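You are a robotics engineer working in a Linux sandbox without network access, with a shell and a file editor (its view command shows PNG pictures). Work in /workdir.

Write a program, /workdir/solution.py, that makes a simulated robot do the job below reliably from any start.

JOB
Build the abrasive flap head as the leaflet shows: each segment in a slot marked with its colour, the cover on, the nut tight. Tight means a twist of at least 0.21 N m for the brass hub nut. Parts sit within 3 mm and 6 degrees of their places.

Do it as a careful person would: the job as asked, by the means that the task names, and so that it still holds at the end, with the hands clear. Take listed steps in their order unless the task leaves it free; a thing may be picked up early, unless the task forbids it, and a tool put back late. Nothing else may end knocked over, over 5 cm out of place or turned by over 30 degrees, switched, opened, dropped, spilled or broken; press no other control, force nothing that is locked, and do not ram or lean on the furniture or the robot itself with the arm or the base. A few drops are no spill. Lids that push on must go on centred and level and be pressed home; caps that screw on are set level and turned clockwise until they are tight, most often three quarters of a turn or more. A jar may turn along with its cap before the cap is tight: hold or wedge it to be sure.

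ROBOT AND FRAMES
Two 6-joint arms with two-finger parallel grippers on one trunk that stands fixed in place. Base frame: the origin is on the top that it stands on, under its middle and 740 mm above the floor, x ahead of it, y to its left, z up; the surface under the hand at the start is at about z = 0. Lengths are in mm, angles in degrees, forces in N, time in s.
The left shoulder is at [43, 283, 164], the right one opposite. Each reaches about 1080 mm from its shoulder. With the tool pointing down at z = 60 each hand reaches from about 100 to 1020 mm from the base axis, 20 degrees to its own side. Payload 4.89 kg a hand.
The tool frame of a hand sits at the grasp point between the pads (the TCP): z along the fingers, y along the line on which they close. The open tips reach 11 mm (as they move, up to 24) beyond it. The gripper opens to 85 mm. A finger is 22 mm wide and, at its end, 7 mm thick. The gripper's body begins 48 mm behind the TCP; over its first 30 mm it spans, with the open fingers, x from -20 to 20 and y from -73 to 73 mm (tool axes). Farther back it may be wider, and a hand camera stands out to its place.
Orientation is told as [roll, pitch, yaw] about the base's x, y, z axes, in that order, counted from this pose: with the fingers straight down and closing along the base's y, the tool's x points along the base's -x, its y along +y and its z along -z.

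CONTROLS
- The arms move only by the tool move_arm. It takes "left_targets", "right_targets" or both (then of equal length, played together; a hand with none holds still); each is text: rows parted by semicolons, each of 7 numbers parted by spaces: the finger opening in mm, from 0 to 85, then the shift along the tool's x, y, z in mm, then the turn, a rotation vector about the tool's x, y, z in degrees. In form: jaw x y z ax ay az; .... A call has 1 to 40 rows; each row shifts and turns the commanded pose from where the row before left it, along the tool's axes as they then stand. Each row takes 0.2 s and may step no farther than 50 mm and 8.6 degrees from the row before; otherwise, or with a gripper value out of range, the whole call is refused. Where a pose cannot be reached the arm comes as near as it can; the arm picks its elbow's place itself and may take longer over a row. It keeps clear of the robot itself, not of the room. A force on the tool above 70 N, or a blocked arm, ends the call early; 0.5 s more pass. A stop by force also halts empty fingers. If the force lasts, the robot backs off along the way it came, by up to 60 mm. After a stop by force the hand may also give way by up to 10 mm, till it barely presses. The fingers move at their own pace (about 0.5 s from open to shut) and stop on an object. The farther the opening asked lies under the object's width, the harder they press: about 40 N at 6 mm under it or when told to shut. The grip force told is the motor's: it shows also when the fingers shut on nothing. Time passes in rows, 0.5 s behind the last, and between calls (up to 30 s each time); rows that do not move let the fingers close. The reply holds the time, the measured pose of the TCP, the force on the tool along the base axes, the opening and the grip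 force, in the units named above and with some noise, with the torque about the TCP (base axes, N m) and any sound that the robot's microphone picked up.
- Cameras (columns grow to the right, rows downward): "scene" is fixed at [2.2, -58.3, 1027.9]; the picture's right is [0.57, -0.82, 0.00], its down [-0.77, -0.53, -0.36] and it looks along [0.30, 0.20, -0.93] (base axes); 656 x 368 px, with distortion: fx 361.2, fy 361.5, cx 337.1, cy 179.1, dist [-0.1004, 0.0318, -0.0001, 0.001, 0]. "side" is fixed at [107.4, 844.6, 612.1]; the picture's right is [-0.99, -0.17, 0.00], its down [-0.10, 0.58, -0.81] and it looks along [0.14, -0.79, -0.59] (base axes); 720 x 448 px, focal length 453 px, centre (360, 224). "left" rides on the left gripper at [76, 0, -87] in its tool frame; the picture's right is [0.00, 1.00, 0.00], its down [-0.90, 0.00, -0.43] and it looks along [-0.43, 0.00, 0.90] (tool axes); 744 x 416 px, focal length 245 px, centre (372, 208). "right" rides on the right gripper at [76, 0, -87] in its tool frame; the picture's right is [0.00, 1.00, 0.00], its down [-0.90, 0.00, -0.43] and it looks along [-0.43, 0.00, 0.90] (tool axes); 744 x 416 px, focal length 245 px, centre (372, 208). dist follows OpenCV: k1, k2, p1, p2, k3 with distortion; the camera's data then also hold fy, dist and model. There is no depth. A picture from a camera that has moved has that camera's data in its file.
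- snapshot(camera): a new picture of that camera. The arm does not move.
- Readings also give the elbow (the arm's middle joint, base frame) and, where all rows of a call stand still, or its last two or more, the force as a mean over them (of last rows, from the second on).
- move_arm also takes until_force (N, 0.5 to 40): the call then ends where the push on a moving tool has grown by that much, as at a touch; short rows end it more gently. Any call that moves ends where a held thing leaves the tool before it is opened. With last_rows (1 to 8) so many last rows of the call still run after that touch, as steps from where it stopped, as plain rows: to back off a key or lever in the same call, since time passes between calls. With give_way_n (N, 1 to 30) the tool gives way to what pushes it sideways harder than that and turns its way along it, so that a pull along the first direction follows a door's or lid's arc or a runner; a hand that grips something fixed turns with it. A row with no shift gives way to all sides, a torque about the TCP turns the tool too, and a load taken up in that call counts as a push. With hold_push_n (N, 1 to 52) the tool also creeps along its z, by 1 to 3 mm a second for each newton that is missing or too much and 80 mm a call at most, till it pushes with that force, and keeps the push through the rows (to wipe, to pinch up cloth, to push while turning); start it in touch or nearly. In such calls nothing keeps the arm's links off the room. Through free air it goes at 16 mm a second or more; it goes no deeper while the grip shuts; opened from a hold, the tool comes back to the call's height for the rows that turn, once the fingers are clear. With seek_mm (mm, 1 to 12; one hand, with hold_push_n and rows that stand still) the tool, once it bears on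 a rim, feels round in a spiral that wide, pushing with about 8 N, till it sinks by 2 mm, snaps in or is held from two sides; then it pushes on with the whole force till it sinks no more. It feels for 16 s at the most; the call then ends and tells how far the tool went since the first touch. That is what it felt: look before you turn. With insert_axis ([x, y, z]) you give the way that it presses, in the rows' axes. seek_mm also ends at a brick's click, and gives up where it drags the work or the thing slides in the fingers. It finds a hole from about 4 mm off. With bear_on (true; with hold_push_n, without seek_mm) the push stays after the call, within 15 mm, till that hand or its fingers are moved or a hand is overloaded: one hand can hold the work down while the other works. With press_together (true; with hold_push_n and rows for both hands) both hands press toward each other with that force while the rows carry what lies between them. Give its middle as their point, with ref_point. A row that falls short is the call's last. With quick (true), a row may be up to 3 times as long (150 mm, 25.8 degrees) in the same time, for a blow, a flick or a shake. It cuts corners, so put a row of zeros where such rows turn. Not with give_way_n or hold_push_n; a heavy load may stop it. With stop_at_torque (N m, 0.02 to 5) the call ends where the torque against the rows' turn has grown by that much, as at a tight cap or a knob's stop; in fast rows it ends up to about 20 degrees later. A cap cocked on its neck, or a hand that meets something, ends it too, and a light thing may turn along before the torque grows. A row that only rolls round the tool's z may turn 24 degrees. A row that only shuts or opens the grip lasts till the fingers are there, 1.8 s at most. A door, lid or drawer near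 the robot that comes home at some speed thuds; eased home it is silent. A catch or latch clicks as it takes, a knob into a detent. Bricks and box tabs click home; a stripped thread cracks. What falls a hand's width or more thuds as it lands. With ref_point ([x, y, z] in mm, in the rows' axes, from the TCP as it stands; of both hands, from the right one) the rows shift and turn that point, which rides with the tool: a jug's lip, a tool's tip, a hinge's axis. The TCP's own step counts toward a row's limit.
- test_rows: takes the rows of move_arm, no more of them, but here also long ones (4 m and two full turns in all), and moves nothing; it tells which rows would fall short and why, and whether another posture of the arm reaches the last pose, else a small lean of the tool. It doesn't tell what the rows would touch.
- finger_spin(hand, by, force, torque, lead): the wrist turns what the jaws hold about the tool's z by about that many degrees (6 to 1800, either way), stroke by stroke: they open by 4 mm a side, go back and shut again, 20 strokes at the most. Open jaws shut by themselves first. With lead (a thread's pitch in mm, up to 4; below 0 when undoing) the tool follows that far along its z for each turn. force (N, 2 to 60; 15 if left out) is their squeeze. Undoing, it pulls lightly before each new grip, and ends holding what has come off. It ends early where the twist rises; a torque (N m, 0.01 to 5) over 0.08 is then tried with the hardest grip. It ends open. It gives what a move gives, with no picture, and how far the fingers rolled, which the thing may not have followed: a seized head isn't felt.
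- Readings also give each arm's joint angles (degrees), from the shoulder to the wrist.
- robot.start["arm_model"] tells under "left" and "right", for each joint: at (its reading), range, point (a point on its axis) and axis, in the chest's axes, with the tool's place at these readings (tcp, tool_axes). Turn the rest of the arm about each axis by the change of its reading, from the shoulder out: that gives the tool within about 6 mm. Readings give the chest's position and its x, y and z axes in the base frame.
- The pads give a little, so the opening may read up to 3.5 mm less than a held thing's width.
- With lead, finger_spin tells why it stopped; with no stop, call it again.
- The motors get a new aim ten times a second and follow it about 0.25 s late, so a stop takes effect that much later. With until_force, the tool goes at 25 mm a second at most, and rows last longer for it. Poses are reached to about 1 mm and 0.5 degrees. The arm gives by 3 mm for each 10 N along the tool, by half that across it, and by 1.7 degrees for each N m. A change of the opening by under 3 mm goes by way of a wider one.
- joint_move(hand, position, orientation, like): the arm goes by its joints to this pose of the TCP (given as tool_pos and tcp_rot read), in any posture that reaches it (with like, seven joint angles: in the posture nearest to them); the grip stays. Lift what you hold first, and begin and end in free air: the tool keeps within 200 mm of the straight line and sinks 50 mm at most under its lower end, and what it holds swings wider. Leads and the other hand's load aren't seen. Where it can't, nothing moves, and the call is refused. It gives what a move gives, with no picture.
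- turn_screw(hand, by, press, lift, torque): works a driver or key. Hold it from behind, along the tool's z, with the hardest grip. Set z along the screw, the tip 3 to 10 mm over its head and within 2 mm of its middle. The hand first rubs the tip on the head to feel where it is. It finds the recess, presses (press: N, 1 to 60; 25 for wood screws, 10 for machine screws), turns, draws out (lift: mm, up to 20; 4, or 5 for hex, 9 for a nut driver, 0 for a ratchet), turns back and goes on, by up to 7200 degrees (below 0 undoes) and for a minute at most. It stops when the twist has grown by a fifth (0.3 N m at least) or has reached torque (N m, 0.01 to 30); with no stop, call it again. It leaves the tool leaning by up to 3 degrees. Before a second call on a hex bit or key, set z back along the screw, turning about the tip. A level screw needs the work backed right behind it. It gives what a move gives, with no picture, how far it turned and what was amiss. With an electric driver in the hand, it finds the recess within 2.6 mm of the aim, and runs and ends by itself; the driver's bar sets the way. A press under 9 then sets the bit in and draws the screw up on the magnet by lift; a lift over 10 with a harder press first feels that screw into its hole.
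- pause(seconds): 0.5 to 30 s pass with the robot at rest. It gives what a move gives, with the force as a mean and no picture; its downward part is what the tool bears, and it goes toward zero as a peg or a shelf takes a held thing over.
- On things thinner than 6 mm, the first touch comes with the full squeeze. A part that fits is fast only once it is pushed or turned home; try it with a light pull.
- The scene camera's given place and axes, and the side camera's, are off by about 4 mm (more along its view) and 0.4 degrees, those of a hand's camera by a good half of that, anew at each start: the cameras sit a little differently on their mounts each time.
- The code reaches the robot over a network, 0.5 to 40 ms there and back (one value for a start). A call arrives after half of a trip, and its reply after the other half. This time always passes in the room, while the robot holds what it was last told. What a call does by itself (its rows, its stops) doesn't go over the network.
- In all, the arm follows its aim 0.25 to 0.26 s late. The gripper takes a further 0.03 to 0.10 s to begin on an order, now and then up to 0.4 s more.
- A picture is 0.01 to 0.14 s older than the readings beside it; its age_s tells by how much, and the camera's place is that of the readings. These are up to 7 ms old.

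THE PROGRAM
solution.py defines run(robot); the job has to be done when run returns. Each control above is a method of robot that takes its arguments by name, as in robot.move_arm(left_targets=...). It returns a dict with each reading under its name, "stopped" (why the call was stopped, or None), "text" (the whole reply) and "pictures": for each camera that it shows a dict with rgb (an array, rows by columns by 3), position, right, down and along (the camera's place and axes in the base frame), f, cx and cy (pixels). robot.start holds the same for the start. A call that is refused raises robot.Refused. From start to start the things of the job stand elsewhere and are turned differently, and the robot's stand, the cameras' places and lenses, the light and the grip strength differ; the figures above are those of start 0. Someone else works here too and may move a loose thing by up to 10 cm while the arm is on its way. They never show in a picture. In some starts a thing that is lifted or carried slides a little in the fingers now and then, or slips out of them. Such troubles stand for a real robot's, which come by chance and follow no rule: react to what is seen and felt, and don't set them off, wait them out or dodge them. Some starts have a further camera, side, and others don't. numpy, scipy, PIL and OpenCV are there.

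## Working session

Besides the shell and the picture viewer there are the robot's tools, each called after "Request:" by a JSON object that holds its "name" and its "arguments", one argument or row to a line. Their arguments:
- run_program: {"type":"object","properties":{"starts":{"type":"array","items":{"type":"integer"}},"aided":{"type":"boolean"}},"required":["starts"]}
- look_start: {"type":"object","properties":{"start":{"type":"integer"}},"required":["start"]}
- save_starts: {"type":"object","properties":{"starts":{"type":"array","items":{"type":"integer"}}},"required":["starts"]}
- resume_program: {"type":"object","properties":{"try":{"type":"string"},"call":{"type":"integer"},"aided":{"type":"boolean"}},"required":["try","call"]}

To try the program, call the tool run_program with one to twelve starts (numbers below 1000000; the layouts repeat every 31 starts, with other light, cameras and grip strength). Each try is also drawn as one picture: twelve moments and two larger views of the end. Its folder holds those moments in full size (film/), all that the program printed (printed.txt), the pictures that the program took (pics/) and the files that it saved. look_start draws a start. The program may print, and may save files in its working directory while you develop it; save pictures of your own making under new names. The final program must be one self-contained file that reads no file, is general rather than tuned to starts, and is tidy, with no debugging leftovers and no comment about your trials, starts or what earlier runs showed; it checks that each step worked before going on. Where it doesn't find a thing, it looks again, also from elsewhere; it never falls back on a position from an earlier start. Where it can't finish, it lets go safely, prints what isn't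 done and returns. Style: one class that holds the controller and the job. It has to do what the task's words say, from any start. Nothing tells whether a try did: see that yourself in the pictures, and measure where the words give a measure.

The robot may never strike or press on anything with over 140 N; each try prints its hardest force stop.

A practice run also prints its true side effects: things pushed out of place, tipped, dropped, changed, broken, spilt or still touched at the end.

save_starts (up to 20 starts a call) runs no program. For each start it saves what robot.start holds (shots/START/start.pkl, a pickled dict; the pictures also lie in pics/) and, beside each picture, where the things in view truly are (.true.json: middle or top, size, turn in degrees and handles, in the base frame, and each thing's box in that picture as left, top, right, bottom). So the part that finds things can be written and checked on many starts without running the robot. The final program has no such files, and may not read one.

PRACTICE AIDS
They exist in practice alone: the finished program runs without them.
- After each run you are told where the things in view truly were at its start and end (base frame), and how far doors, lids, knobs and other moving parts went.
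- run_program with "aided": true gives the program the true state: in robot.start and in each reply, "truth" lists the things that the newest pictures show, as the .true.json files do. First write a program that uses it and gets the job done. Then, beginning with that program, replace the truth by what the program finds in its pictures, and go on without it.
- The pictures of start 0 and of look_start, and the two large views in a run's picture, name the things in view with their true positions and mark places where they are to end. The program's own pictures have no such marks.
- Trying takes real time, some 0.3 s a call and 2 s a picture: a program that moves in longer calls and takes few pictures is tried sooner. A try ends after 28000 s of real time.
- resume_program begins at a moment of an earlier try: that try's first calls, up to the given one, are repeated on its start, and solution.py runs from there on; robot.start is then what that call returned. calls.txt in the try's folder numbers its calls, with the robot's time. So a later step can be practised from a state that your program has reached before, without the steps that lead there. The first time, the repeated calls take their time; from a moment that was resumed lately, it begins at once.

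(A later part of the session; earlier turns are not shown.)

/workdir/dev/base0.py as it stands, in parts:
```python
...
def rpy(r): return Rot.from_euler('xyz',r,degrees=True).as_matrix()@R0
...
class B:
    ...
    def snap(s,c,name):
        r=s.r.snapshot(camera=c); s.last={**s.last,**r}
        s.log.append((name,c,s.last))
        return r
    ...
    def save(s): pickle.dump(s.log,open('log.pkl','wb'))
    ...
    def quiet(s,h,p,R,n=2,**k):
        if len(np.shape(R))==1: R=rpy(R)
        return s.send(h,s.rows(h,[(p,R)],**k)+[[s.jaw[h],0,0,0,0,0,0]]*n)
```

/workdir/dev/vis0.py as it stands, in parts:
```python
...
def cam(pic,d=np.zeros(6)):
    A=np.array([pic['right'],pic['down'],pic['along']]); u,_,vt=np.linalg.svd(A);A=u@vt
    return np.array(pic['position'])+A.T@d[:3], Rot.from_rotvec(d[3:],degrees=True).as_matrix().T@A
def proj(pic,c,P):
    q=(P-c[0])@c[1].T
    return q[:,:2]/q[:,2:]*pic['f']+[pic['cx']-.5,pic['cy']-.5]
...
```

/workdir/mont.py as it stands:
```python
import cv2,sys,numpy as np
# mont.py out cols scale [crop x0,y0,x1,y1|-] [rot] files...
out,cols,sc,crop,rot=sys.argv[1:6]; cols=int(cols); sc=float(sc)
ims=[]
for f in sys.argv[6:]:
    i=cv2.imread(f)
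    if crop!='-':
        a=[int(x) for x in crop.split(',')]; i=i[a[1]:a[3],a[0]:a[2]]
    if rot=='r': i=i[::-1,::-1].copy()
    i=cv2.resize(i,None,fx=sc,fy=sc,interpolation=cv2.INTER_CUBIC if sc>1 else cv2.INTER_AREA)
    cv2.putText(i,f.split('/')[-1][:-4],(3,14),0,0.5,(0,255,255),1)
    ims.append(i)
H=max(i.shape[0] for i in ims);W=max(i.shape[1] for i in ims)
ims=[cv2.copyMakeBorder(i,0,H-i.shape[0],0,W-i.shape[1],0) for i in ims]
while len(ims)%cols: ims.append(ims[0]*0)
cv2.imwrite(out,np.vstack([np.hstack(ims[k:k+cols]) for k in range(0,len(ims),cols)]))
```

View /workdir/v/a.png

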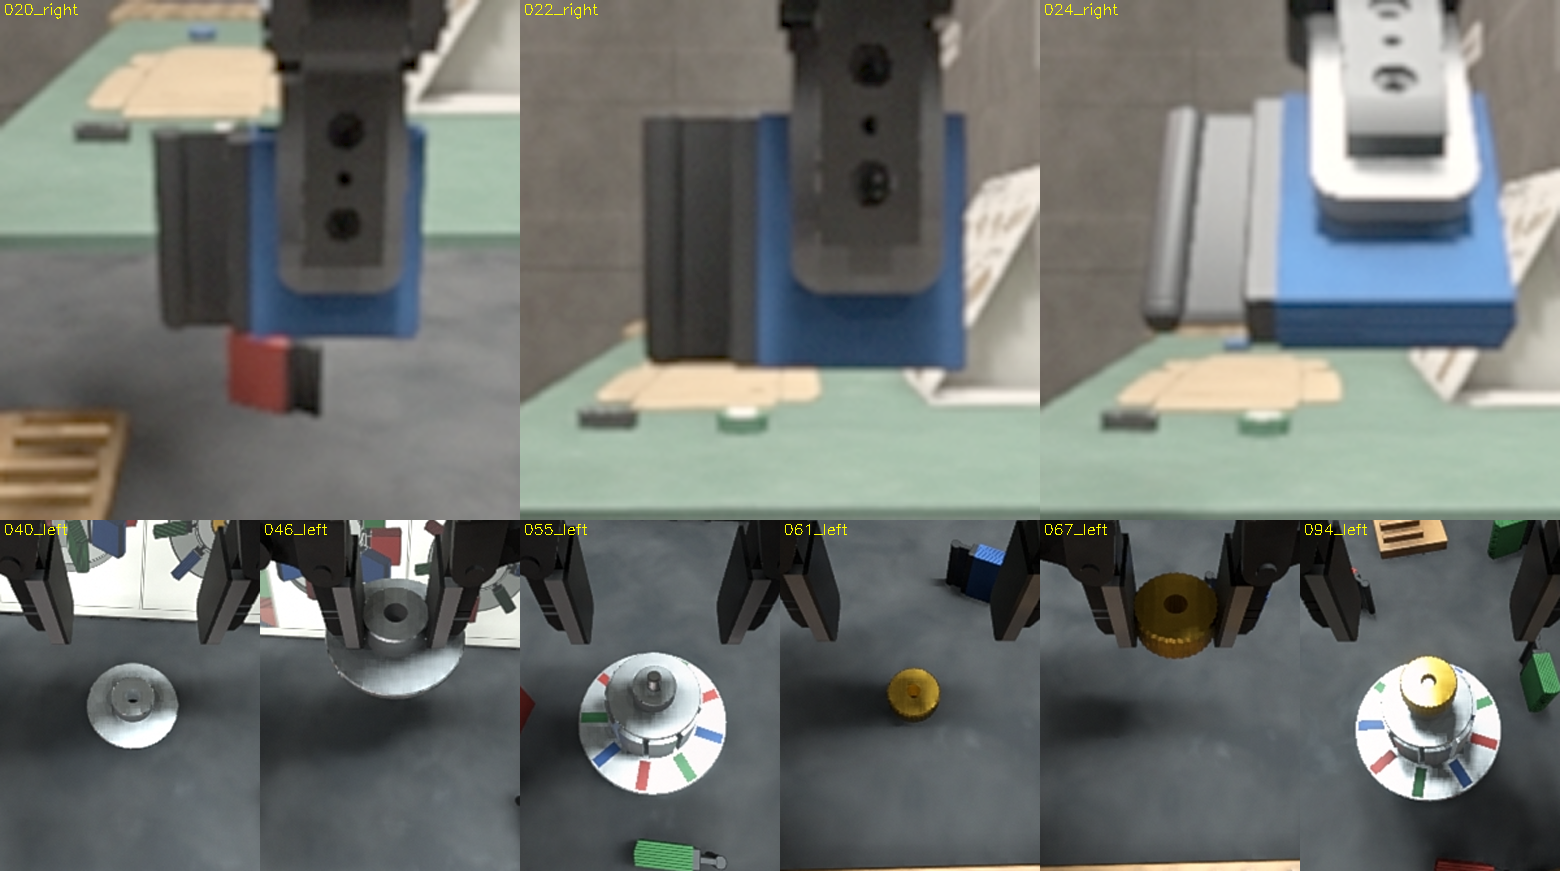

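```bash
cd /workdir
cat > dev/kin.py <<'E'
import numpy as np
UP=np.array([0,0,1.])
def unit(v): return v/np.maximum(np.linalg.norm(v,axis=-1,keepdims=True),1e-9)
def dot(a,b): return (a*b).sum(-1)
def solve(side,base,T):
    """side +1 right, -1 left"""
    z=T[:,:3,2]; W=T[:,:3,3]-242*z
    d=W-base; r=np.hypot(d[:,0],d[:,1])
    head=np.arctan2(d[:,1],d[:,0])-side*np.arcsin(np.minimum(134/r,1))
    out=np.c_[np.cos(head),np.sin(head),0*head]; n=side*np.cross(UP,out)
    u=-side*unit(np.cross(n,z))
    w1=W-100*u; a=dot(w1-base,out); h=w1[:,2]-base[2]; L=np.hypot(a,h)
    c=(L**2-425**2-392**2)/(2*425*392); bend=np.arccos(np.clip(c,-1,1))
    lean=np.arctan2(a,h)-np.arctan2(392*np.sin(bend),425+392*np.cos(bend))
    q4=lean+bend-np.pi/2+np.arctan2(u[:,2],dot(u,out))+np.pi/2
    q5=np.arccos(np.clip(dot(n,z),-1,1))
    x=T[:,:3,0]
    q6=side*np.arctan2(dot(np.cross(-u,x),z),dot(-u,x))
    return np.degrees(np.c_[side*head,lean,bend,q4,q5,q6])
E
cat > dev/t.py <<'E'
exec(open('dev/vis0.py').read());exec(open('dev/kin.py').read())
L=pickle.load(open('runs/004_start0/log.pkl','rb'))+pickle.load(open('runs/005_start5/log.pkl','rb'))[5:8]
for n,c,r in L[3:]:
  for h in('left','right'):
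    if h!=c: continue
    T=np.eye(4);T[:3,:3]=rpy(r[h+'_tcp_rot']);T[:3,3]=r[h+'_tool_pos'];s=1 if h=='right' else -1
    print(h,solve(s,np.array([60,-420*s,164.]),T[None])[0],np.delete(r[h+'_joint angles'],2))
ims=[]
def draw(pic,cc,crop,k):
    im=cv2.resize((255*(pic['rgb'][...,::-1]/255.)**.6).astype('uint8'),None,fx=k,fy=k,interpolation=cv2.INTER_CUBIC)
    a=np.radians(np.arange(0,360,15))
    def pl(P): cv2.polylines(im,[((proj(pic,cc,np.array(P,float))+.5)*k).astype('i4')],True,(0,0,255),1)
    for x,rr,z in[(0,50,0),(0,50,40),(-20,17,130),(-20,17,250)]: pl(np.c_[x+rr*np.cos(a),rr*np.sin(a),z+0*a])
    for z in(90,120): pl([[-100,-30,z],[60,-30,z],[60,30,z],[-100,30,z]])
    c=((proj(pic,cc,np.array([[0,0,90.]]))[0])*k).astype(int)
    im=cv2.copyMakeBorder(im,300,300,300,300,0)
    return im[c[1]+50:c[1]+550,c[0]+100:c[0]+500]
for n,c,r in L:
    if n in('mast','cover'): ims.append(draw(r['pictures'][c],cam(r['pictures'][c]),0,3)[::-1,::-1])
for s in range(1,31):
    try: pic=pickle.load(open(f'shots/{s}/start.pkl','rb'))['pictures']['side']
    except: continue
    if s in(2,5,9,14,20,24): ims.append(draw(pic,cam(pic),0,3));print(s,pic['position'])
cv2.imwrite('v/a.png',np.vstack([np.hstack(ims[:4]),np.hstack(ims[4:])]))
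E
python3 dev/t.py
```

```text
right [  3.89  -8.04  92.7   92.42  25.75 -81.54] [  3.9  -8.1  92.7  92.5  25.8 -81.5]
right [  28.63   -6.75  104.93   67.59   64.03 -143.72] [  28.6   -6.8  104.9   67.6   64.  -143.7]
right [  31.92   -8.26  140.48  114.77   72.1  -135.65] [  31.9   -8.3  140.4  114.7   72.1 -135.7]
right [ 73.25   3.11 132.82 123.03 112.65 -59.26] [ 73.3   3.1 132.9 123.  112.6 -59.3]
right [ 62.25  28.3   75.87 103.91  90.14 -27.75] [ 62.2  28.3  75.9 103.9  90.1 -27.8]
right [ 62.21  28.19  76.1  104.2   90.05 -27.79] [ 62.2  28.2  76.1 104.2  90.  -27.8]
right [ 58.38  27.58  68.05  73.42 103.28 -28.95] [ 58.4  27.6  68.   73.4 103.3 -29. ]
right [ 63.78   7.62 108.47 127.36 111.78  61.99] [ 63.8   7.6 108.5 127.4 111.7  61.9]
left [ 41.17 -13.77 123.59 109.85  89.86 145.77] [ 41.2 -13.8 123.6 109.9  89.9 145.8]
left [ 49.4   -1.15 122.38 112.37 113.48 111.35] [ 49.4  -1.2 122.4 112.4 113.5 111.3]
left [ 46.32   5.96 110.59  92.18  95.76 -12.71] [ 46.3   5.9 110.6  92.2  95.8 -12.7]
2 [ 18.  711.  712.1]
5 [  22.9 -842.5  461.4]
9 [628.  686.7 673.8]
14 [129.5 705.5 690.1]
20 [ -628.5 -1746.2  1368.3]
24 [ 47.5 779.3 682.2]
```

View /workdir/v/a.png

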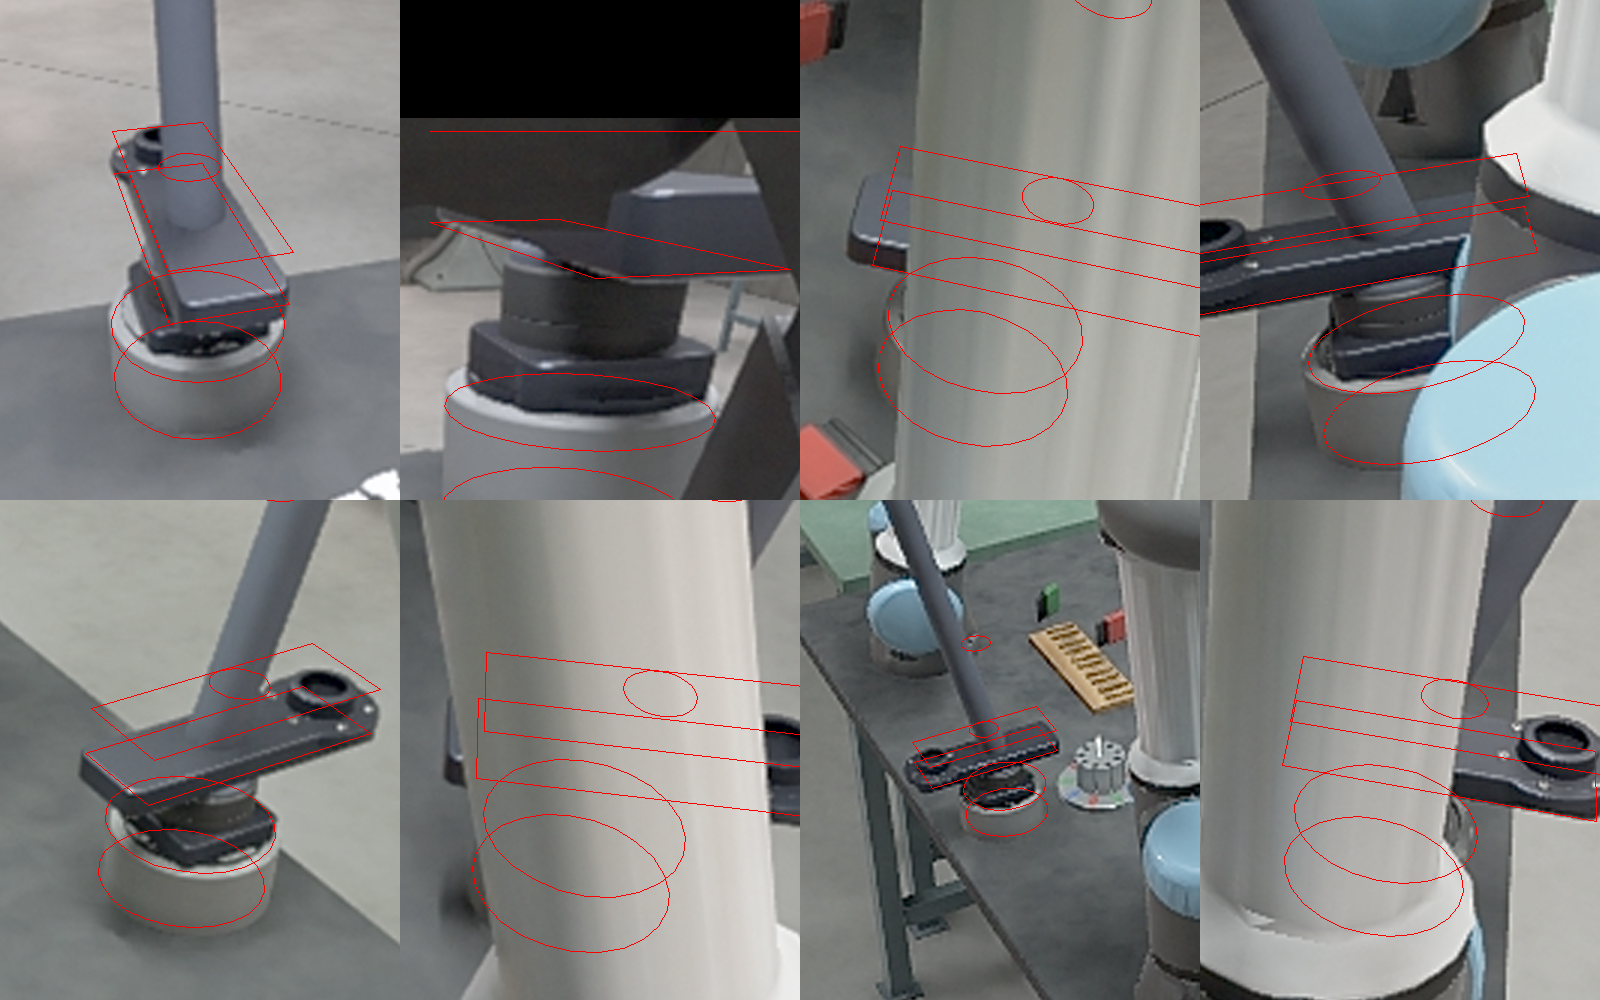

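```bash
cd /workdir
cat dev/base0.py > solution.py; cat >> solution.py <<'E'
def dirv(a): return np.array([np.cos(np.radians(a)),np.sin(np.radians(a)),0])
def run(robot):
    b=B(robot);rng=np.random.default_rng(0);out=[]
    for h,s in(('left',-1),('right',1)): b.quiet(h,[380,-290*s,520],[0,0,0])
    for h,s in(('right',1),('left',-1)):
        b.snap(h,'park')
        b.quiet(h,[330,-100*s,200],[0,0,0],jaw=40);home=b.cmd[h]
        for k in range(330):
            kind=k%3
            z=rng.choice([25,36,46,90,130,200]) ; yaw=s*rng.uniform(-100,170)
            R=rpy([0,0,yaw])
            if rng.random()<.4: R=Rot.from_rotvec(dirv(rng.uniform(0,360))*rng.uniform(0,50),degrees=True).as_matrix()@R
            if kind==0: c=np.zeros(3);a=s*rng.uniform(-100,70);r0=190
            if kind==1: c=np.array([60,420*s,0]);a=s*rng.uniform(-80,30);r0=300
            if kind==2: c=np.array([60,-420*s,0]);a=s*rng.uniform(-30,90);r0=310
            b.cmd[h]=home
            rows=b.rows(h,[([330,-100*s,200],R),(c+r0*dirv(a)+[0,0,z],R)],step=1000,ang=90);n0=len(rows)
            P=[c+(r0-6*i)*dirv(a)+[0,0,z] for i in range(1,31)]
            rows+=b.rows(h,[(p,R) for p in P],step=1000)
            try: r=robot.test_rows(**{h+'_targets':';'.join(' '.join('%.3f'%v for v in r) for r in rows)});t=r['text']
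            except robot.Refused as e: t='REF '+str(e)
            if k<3: print(r)
            out.append((h,kind,n0,P,R,t))
        b.cmd[h]=home;b.quiet(h,[380,-290*s,520],[0,0,0],jaw=85)
    b.snap('scene','s');b.save()
    pickle.dump(out,open('probe.pkl','wb'))
E
```

```text
(no output)
```

Request:
{"name": "run_program", "arguments": {
  "starts": [0]
}}

```text
start 0: the program ran to its end; ended at 41 s after 669 calls; force stops 0; side effects: none; picture: runs/008_start0/film.png
truly, at the start (base frame, mm): slotted hub middle [165.0, 49.0, 40.0], turned 140.0 degrees; coarse abrasive segment middle [298.0, 401.0, 20.0], turned 112.0 degrees; medium abrasive segment middle [296.0, 258.0, 20.0], turned -180.0 degrees; fine abrasive segment middle [179.0, 385.0, 6.0], turned -6.0 degrees; coarse abrasive segment middle [362.0, -49.0, 20.0], turned 160.0 degrees; medium abrasive segment middle [193.0, 440.0, 6.0], turned 128.0 degrees; fine abrasive segment middle [436.0, -177.0, 20.0], turned 105.0 degrees; coarse abrasive segment middle [331.0, 57.0, 20.0], turned 52.0 degrees; medium abrasive segment middle [134.0, -204.0, 20.0], turned 62.0 degrees; fine abrasive segment middle [317.0, -286.0, 20.0], turned 126.0 degrees; hub cover middle [142.0, -102.0, 8.0], turned -157.0 degrees; brass hub nut middle [338.0, 183.0, 9.0], turned 89.0 degrees; flap head leaflet middle [574.0, 83.0, 133.0], turned -94.0 degrees; ribbed block middle [230.0, -220.0, 10.0], turned -90.0 degrees
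truly, at the end (base frame, mm): slotted hub middle [165.0, 49.0, 40.0], turned 140.0 degrees; coarse abrasive segment middle [298.0, 401.0, 20.0], turned 112.0 degrees; medium abrasive segment middle [296.0, 258.0, 20.0], turned -180.0 degrees; fine abrasive segment middle [179.0, 385.0, 6.0], turned -6.0 degrees; coarse abrasive segment middle [362.0, -49.0, 20.0], turned 160.0 degrees; medium abrasive segment middle [193.0, 440.0, 6.0], turned 128.0 degrees; fine abrasive segment middle [436.0, -177.0, 20.0], turned 105.0 degrees; coarse abrasive segment middle [331.0, 57.0, 20.0], turned 52.0 degrees; medium abrasive segment middle [134.0, -204.0, 20.0], turned 62.0 degrees; fine abrasive segment middle [317.0, -286.0, 20.0], turned 126.0 degrees; hub cover middle [142.0, -102.0, 8.0], turned -157.0 degrees; brass hub nut middle [338.0, 183.0, 9.0], turned 89.0 degrees
hort': 'row 27, 28, 29, 30, 31, 32 (row 27: the arm would meet the other arm; short by 7.0 mm and 0.0 degrees; no clear posture reaches the last pose from here; it does with the tool turned by [13.0, 27.0, 0.0] degrees about the base axes)', 'pictures': {}}
{'stopped': None, 'text': "right hand would fall short: row 21, 22, 23, 24, 25, 26, 27, 28, 29, 30, 31, 32, 33 (row 21: the arm would meet the robot's body; short by 9.0 mm and 0.0 degrees; no clear posture reaches the last pose from here; it does with the tool turned by [-29.0, 8.0, -1.0] degrees about the base axes)", 'right hand would fall short': "row 21, 22, 23, 24, 25, 26, 27, 28, 29, 30, 31, 32, 33 (row 21: the arm would meet the robot's body; short by 9.0 mm and 0.0 degrees; no clear posture reaches the last pose from here; it does with the tool turned by [-29.0, 8.0, -1.0] degrees about the base axes)", 'pictures': {}}
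{'stopped': None, 'text': "left hand would fall short: row 22, 23, 24, 25, 26, 27, 28, 29, 30, 31, 32, 33 (row 22: the arm would meet the robot's body; short by 5.0 mm and 0.0 degrees; no clear posture reaches the last pose from here)", 'left hand would fall short': "row 22, 23, 24, 25, 26, 27, 28, 29, 30, 31, 32, 33 (row 22: the arm would meet the robot's body; short by 5.0 mm and 0.0 degrees; no clear posture reaches the last pose from here)", 'pictures': {}}
{'stopped': None, 'text': 'left hand would fall short: row 14, 15, 16, 17, 18, 19, 20, 21, 22, 23, 24, 25, 26, 27, 28, 29, 30, 31, 32, 33 (row 14: the arm would meet the other arm; short by 3.0 mm and 0.0 degrees; no clear posture reaches the last pose from here)', 'left hand would fall short': 'row 14, 15, 16, 17, 18, 19, 20, 21, 22, 23, 24, 25, 26, 27, 28, 29, 30, 31, 32, 33 (row 14: the arm would meet the other arm; short by 3.0 mm and 0.0 degrees; no clear posture reaches the last pose from here)', 'pictures': {}}
{'stopped': None, 'text': "left hand would fall short: row 22, 23, 24, 25, 26, 27, 28, 29, 30, 31, 32 (row 22: the arm would meet the robot's body; short by 4.0 mm and 0.0 degrees; no clear posture reaches the last pose from here; it does with the tool turned by [-7.0, 29.0, 0.0] degrees about the base axes)", 'left hand would fall short': "row 22, 23, 24, 25, 26, 27, 28, 29, 30, 31, 32 (row 22: the arm would meet the robot's body; short by 4.0 mm and 0.0 degrees; no clear posture reaches the last pose from here; it does with the tool turned by [-7.0, 29.0, 0.0] degrees about the base axes)", 'pictures': {}}
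```

```bash
cd /workdir; mkdir -p src; cat > src/a_head.py <<'E'
"""Builds the abrasive flap head: red, green and blue segments, then the cover, then the nut.

Lengths are in mm, angles in degrees, poses are 4 x 4 matrices in the base frame.
A segment's frame sits in the middle of its flaps: x runs from the bead to the flaps' tips,
y through their thickness, z from the chamfered end of the bead to its square end.
The frames of the hub, the cover and the nut sit in the middle of their undersides.
"""
from itertools import product
from types import SimpleNamespace as Record

import cv2
import numpy as np
from scipy.ndimage import gaussian_filter1d
from scipy.spatial.transform import Rotation

UP = np.array([0.0, 0.0, 1.0])
TOOL_DOWN = np.diag([-1.0, 1.0, -1.0, 1.0])
SIDE = {"left": -1, "right": 1}
OTHER = {"left": "right", "right": "left"}


def unit(v):
    return v / np.maximum(np.linalg.norm(v, axis=-1, keepdims=True), 1e-9)


def dot(a, b):
    return (a * b).sum(-1)


def shift(x=0.0, y=0.0, z=0.0):
    pose = np.eye(4)
    pose[:3, 3] = x, y, z
    return pose


def turn(x=0.0, y=0.0, z=0.0):
    """The pose of a rotation vector."""
    pose = np.eye(4)
    pose[:3, :3] = cv2.Rodrigues(np.radians([x, y, z], dtype=float))[0]
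    return pose


def place(pose, points):
    return np.asarray(points, float) @ pose[:3, :3].T + pose[:3, 3]


def tip_reach(jaw):
    """How far the fingertips reach beyond the TCP at this opening."""
    return float(np.interp(jaw, [0, 12, 30, 50, 65, 85], [24.0, 24.4, 23.5, 21.1, 17.7, 11.0]))


def box_distance(points, pose, half):
    excess = np.abs((points - pose[:3, 3]) @ pose[:3, :3]) - half
    return np.linalg.norm(np.maximum(excess, 0), axis=-1) + np.minimum(excess.max(-1), 0)
E
cat > dev/probe.py <<'E'
import pickle,re,collections
exec(open('src/a_head.py').read())
def links(side,T):
    base=np.array([60,-420*side,164.])
    z=T[:3,2]; W=T[:3,3]-242*z
    d=W-base; r=np.hypot(d[0],d[1])
    head=np.arctan2(d[1],d[0])-side*np.arcsin(min(134/r,1))
    out=np.array([np.cos(head),np.sin(head),0]); n=side*np.cross(UP,out)
    u=-side*unit(np.cross(n,z))
    w1=W-100*u; a=dot(w1-base,out); h=w1[2]-base[2]; L=np.hypot(a,h)
    bend=np.arccos(np.clip((L**2-425**2-392**2)/(2*425*392),-1,1))
    lean=np.arctan2(a,h)-np.arctan2(392*np.sin(bend),425+392*np.cos(bend))
    e=base+425*(np.sin(lean)*out+np.cos(lean)*UP); f=w1-134*n
    return {'foot':(base-150*UP,base-140*UP,75),'base':(base-100*UP,base+20*UP,60),'shoulder':(base+38*n,base+158*n,60),'upper':(base+138*n,e+138*n,50),'elbow':(e+27*n,e+147*n,55),'fore':(e+7*n,f+7*n,38),'w1':(f-13*n,f+127*n,40),'w2':(w1-10*u,W+10*u,40),'w3':(W-20*z,W+60*z,40),'body':(W+60*z,W+132*z,38)}
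def grip(T,w):
    t=tip_reach(w);S={}
    S['pad']=[(x,s*(w/2+3.5),t-3.5-k,3.5) for x in(-7.5,0,7.5) for s in(-1,1) for k in(0,10,20,30)]
    S['knuckle']=[(x,s*(w/2+12),t-50,11) for x in(-9,9) for s in(-1,1)]+[(0,s*(w/2+20),t-56,12) for s in(-1,1)]
    S['outer']=[(0,s*(52+.1*w),-68-.1*w,13) for s in(-1,1)]
    S['palm']=[(0,y,-78,21) for y in(-35,-12,12,35)]
    S['cam']=[(81,0,-99,17)];S['box']=[(-42,y,z,15) for y in(-6,6) for z in(-95,-107)]
    return [(k,*place(T,v[:3]),v[3]) for k in S for v in S[k]]
def sph(side,T,w):
    return [(k,*p,r) for k,(a,b,r) in links(side,T).items() for p in np.linspace(a,b,2+int(np.linalg.norm(a-b)/12))]+grip(T,w)
arr=lambda S:np.array([s[1:] for s in S])
res=collections.defaultdict(list);free=collections.defaultdict(list)
def closest(side,T):
    A=sph(side,T,40);B=sph(-side,shift(380,290*side,520)@TOOL_DOWN,85);a=arr(A);b=arr(B);o={}
    D=np.linalg.norm(a[:,None,:3]-b[None,:,:3],axis=2)-a[:,3:]-b[:,3];i,j=np.unravel_index(D.argmin(),D.shape);o['other']=(D.min(),A[i][0],B[j][0])
    m=np.array([s[0] not in('foot','base','shoulder','upper','elbow','fore') for s in A]);k=np.array([s[0] in('foot','base','shoulder','upper') for s in A])
    D=np.linalg.norm(a[:,None,:3]-a[None,:,:3],axis=2)-a[:,3:]-a[:,3]+1e4*~(m[:,None]&k[None]);i,j=np.unravel_index(D.argmin(),D.shape);o['self']=(D.min(),A[i][0],A[j][0])
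    ax=np.array([-np.sin(.3),0,np.cos(.3)]);v=a[:,:3]-[0,0,100]
    D=np.array([box_distance(a[:,:3],shift(-26.5,0,93.5),[98.5,27,9.5]),np.hypot(np.maximum(np.hypot(a[:,0],a[:,1])-52,0),np.maximum(a[:,2]-45,0)),np.linalg.norm(v-np.maximum(v@ax,0)[:,None]*ax,axis=1)-18])-a[:,3]
    j,i=np.unravel_index(D.argmin(),D.shape);o['mast']=(D.min(),A[i][0],['plate','foot','pole'][j])
    return o
if __name__=='__main__':
  for h,kind,n0,P,R,t in pickle.load(open('runs/008_start0/probe.pkl','rb')):
    m=re.search(r'\(row (\d+): ([^;]*);',t);T=np.eye(4);T[:3,:3]=R
    i=int(m[1])-n0-1 if m else 29
    if i<1: continue
    T[:3,3]=(P[i]+P[i-1])/2;o=closest(SIDE[h],T);why=m[2] if m else 'free'
    k=min(o,key=lambda k:o[k][0])
    if 'other arm' in why:k='other'
    res[(why[-22:],k,*o[k][1:])].append(round(o[k][0]))
  for k,v in sorted(res.items()): print(k,len(v),np.percentile(v,[0,25,50,75,100]).round())
E
python3 dev/probe.py
```

```text
(" meet the robot's body", 'mast', 'body', 'plate') 2 [-29. -26. -24. -22. -19.]
(" meet the robot's body", 'mast', 'box', 'plate') 2 [-9. -9. -9. -9. -9.]
(" meet the robot's body", 'mast', 'box', 'pole') 9 [ 0.  2.  3.  9. 14.]
(" meet the robot's body", 'mast', 'cam', 'plate') 3 [-25. -22. -20. -17. -14.]
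(" meet the robot's body", 'mast', 'cam', 'pole') 27 [-3.  0.  3.  6. 13.]
(" meet the robot's body", 'mast', 'elbow', 'pole') 23 [-59. -12.   3.  20.  32.]
(" meet the robot's body", 'mast', 'knuckle', 'plate') 20 [-12.  -8.  -6.  -3.   2.]
(" meet the robot's body", 'mast', 'knuckle', 'pole') 16 [-6. -3.  3.  8. 13.]
(" meet the robot's body", 'mast', 'outer', 'plate') 9 [-19. -15.  -6.  -5.   2.]
(" meet the robot's body", 'mast', 'outer', 'pole') 9 [ 3.  5.  8.  9. 12.]
(" meet the robot's body", 'mast', 'pad', 'foot') 8 [-4. -2. -1.  1.  5.]
(" meet the robot's body", 'mast', 'pad', 'plate') 21 [-11. -11.  -3.  -1.   7.]
(" meet the robot's body", 'mast', 'pad', 'pole') 12 [-3.  2.  7.  8.  8.]
(" meet the robot's body", 'mast', 'palm', 'plate') 28 [-21. -15. -10.  -9.   0.]
(" meet the robot's body", 'mast', 'palm', 'pole') 6 [-11.  -4.  -0.   2.  21.]
(" meet the robot's body", 'mast', 'upper', 'pole') 1 [16. 16. 16. 16. 16.]
(" meet the robot's body", 'mast', 'w2', 'pole') 6 [-14.  -7.  -2.  -1.  19.]
(" meet the robot's body", 'mast', 'w3', 'pole') 1 [11. 11. 11. 11. 11.]
(" meet the robot's body", 'other', 'cam', 'shoulder') 1 [25. 25. 25. 25. 25.]
(" meet the robot's body", 'other', 'outer', 'base') 10 [20. 24. 27. 30. 42.]
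(" meet the robot's body", 'other', 'outer', 'shoulder') 4 [11. 12. 15. 19. 21.]
(" meet the robot's body", 'other', 'pad', 'foot') 1 [16. 16. 16. 16. 16.]
(" meet the robot's body", 'other', 'w3', 'shoulder') 1 [30. 30. 30. 30. 30.]
(" meet the robot's body", 'self', 'box', 'shoulder') 4 [22. 23. 26. 30. 32.]
(" meet the robot's body", 'self', 'cam', 'shoulder') 32 [ 3. 19. 22. 24. 34.]
(" meet the robot's body", 'self', 'knuckle', 'shoulder') 4 [ 6. 22. 28. 30. 35.]
(" meet the robot's body", 'self', 'outer', 'shoulder') 29 [18. 24. 26. 28. 31.]
(" meet the robot's body", 'self', 'pad', 'foot') 5 [30. 31. 32. 32. 32.]
(" meet the robot's body", 'self', 'pad', 'shoulder') 13 [16. 25. 27. 30. 35.]
(" meet the robot's body", 'self', 'w1', 'base') 58 [34. 35. 36. 37. 42.]
(" meet the robot's body", 'self', 'w2', 'upper') 8 [33. 36. 36. 38. 41.]
('(1 is at the shoulder)', 'mast', 'elbow', 'pole') 1 [-30. -30. -30. -30. -30.]
('(1 is at the shoulder)', 'other', 'pad', 'shoulder') 1 [80. 80. 80. 80. 80.]
('(1 is at the shoulder)', 'self', 'box', 'shoulder') 3 [ 32.  32.  32.  66. 101.]
('(1 is at the shoulder)', 'self', 'pad', 'shoulder') 1 [92. 92. 92. 92. 92.]
('(1 is at the shoulder)', 'self', 'w1', 'base') 1 [65. 65. 65. 65. 65.]
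('(1 is at the shoulder)', 'self', 'w2', 'upper') 3 [ 84. 100. 117. 125. 133.]
('free', 'mast', 'elbow', 'pole') 1 [9. 9. 9. 9. 9.]
('free', 'mast', 'pad', 'pole') 1 [6. 6. 6. 6. 6.]
('free', 'other', 'cam', 'base') 1 [48. 48. 48. 48. 48.]
('free', 'other', 'cam', 'upper') 1 [37. 37. 37. 37. 37.]
('free', 'other', 'knuckle', 'base') 1 [39. 39. 39. 39. 39.]
('free', 'other', 'pad', 'base') 1 [30. 30. 30. 30. 30.]
('free', 'other', 'pad', 'shoulder') 5 [25. 25. 30. 37. 43.]
('free', 'self', 'cam', 'shoulder') 2 [29. 30. 30. 30. 31.]
('free', 'self', 'knuckle', 'shoulder') 1 [12. 12. 12. 12. 12.]
('free', 'self', 'outer', 'shoulder') 1 [26. 26. 26. 26. 26.]
('free', 'self', 'pad', 'base') 3 [41. 41. 41. 43. 45.]
('free', 'self', 'pad', 'foot') 1 [24. 24. 24. 24. 24.]
('free', 'self', 'pad', 'shoulder') 2 [18. 19. 20. 21. 22.]
('uld meet the other arm', 'other', 'body', 'shoulder') 1 [9. 9. 9. 9. 9.]
('uld meet the other arm', 'other', 'box', 'base') 4 [19. 20. 20. 21. 25.]
('uld meet the other arm', 'other', 'box', 'shoulder') 16 [ 1.  7. 15. 21. 28.]
('uld meet the other arm', 'other', 'cam', 'base') 15 [ 9. 19. 21. 22. 24.]
('uld meet the other arm', 'other', 'cam', 'shoulder') 30 [ 0. 11. 18. 23. 29.]
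('uld meet the other arm', 'other', 'cam', 'upper') 3 [ 3.  4.  4.  8. 12.]
('uld meet the other arm', 'other', 'knuckle', 'base') 3 [25. 26. 28. 29. 30.]
('uld meet the other arm', 'other', 'knuckle', 'shoulder') 2 [25. 25. 25. 25. 25.]
('uld meet the other arm', 'other', 'outer', 'base') 6 [21. 21. 21. 22. 25.]
('uld meet the other arm', 'other', 'outer', 'shoulder') 33 [ 0. 12. 17. 22. 31.]
('uld meet the other arm', 'other', 'pad', 'foot') 1 [21. 21. 21. 21. 21.]
('uld meet the other arm', 'other', 'pad', 'shoulder') 9 [12. 21. 22. 27. 30.]
('uld meet the other arm', 'other', 'w2', 'shoulder') 2 [14. 14. 14. 15. 15.]
('uld meet the other arm', 'other', 'w2', 'upper') 4 [17. 19. 22. 25. 26.]
('uld meet the other arm', 'other', 'w3', 'shoulder') 1 [4. 4. 4. 4. 4.]
```

```bash
cd /workdir; cat > dev/t.py <<'E'
__name__='x'
exec(open('dev/probe.py').read())
D=[]
for h,kind,n0,P,R,t in pickle.load(open('runs/008_start0/probe.pkl','rb')):
    m=re.search(r'\(row (\d+): ([^;]*);',t);T=np.eye(4);T[:3,:3]=R
    i=int(m[1])-n0-1 if m else 29
    if i<1: continue
    T[:3,3]=(P[i]+P[i-1])/2;o=closest(SIDE[h],T)
    hit=bool(m) and 'body' in m[2] and min(o['self'][0],o['other'][0])>43 and o['mast'][2]!='foot'
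    A=sph(SIDE[h],T,40);D.append((hit,A,arr(A),h))
for lean,x0 in[(0,0),(5,0),(10,0),(14,0),(17,0),(20,0),(23,0),(26,0),(20,-8),(23,-8)]:
    ax=np.array([-np.sin(np.radians(lean)),0,np.cos(np.radians(lean))]);r=[];f=[];e=[]
    for hit,A,a,h in D:
        v=a[:,:3]-[x0,0,100];d=np.linalg.norm(v-np.maximum(v@ax,-60)[:,None]*ax,axis=1)-18-a[:,3]
        (r if hit else f).append(d.min())
        if A[d.argmin()][0] in('elbow','upper') and (hit or d.min()<20): e.append((h[0],hit,int(d.min()),*a[d.argmin(),:3].astype(int).tolist()))
    print(lean,x0,np.percentile(r,[0,5,25,50,75,95,100]).round(),np.sort(f)[:4].round())
    if lean==17: print(e)
E
python3 dev/t.py; P=runs/008_start0/pics; python3 mont.py v/a.png 2 1 - r $(ls $P/*.png | tail -3)
```

```text
0 0 [-51. -41. -23. -10.   3.  15.  39.] [-61. -56. -48. -45.]
5 0 [-47. -23. -13.  -6.   6.  16.  37.] [-54. -52. -46. -42.]
10 0 [-21. -12.  -6.  -2.   7.  16.  35.] [-47. -43. -42. -40.]
14 0 [-10.  -5.  -1.   2.   7.  19.  33.] [-53. -39. -35. -32.]
17 0 [-13.  -4.   2.   6.  10.  21.  32.] [-59. -31. -28. -26.]
[('r', False, -30, -49, -32, 355), ('r', np.False_, 13, -57, -75, 428), ('r', np.False_, -2, -124, -28, 286), ('r', True, 18, -47, -80, 403), ('r', True, 27, -27, -78, 403), ('r', np.False_, 4, -45, -60, 412), ('r', np.False_, -24, -46, -38, 355), ('r', np.False_, -4, -109, -64, 380), ('r', np.False_, -58, -67, -13, 309), ('r', np.False_, 16, -50, -80, 402), ('l', np.False_, -9, -46, 53, 368), ('l', np.False_, 2, -75, 72, 415), ('l', np.False_, -13, -113, 47, 346), ('l', np.False_, -28, -45, 35, 341), ('l', np.False_, 2, -53, 68, 382), ('l', np.False_, -26, -86, -1, 223), ('l', False, 9, -94, 82, 417), ('l', True, 31, -39, 89, 413), ('l', np.False_, 16, -100, 53, 205), ('l', np.False_, 19, -46, 79, 412), ('l',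 True, 19, -47, 81, 403), ('l', np.False_, -7, -52, 59, 368), ('l', True, 29, -48, 91, 413), ('l', True, 27, -42, 87, 409), ('l', np.False_, -19, -46, 44, 355)]
20 0 [-21.  -3.   4.   8.  12.  26.  41.] [-57. -34. -23. -22.]
23 0 [-26.  -3.   5.   9.  15.  31.  51.] [-49. -42. -25. -22.]
26 0 [-27.  -2.   5.  10.  19.  40.  63.] [-49. -42. -31. -25.]
20 -8 [-25.  -1.   8.  14.  19.  30.  46.] [-52. -42. -23. -19.]
23 -8 [-27.  -1.   9.  15.  21.  38.  57.] [-49. -45. -28. -26.]
```

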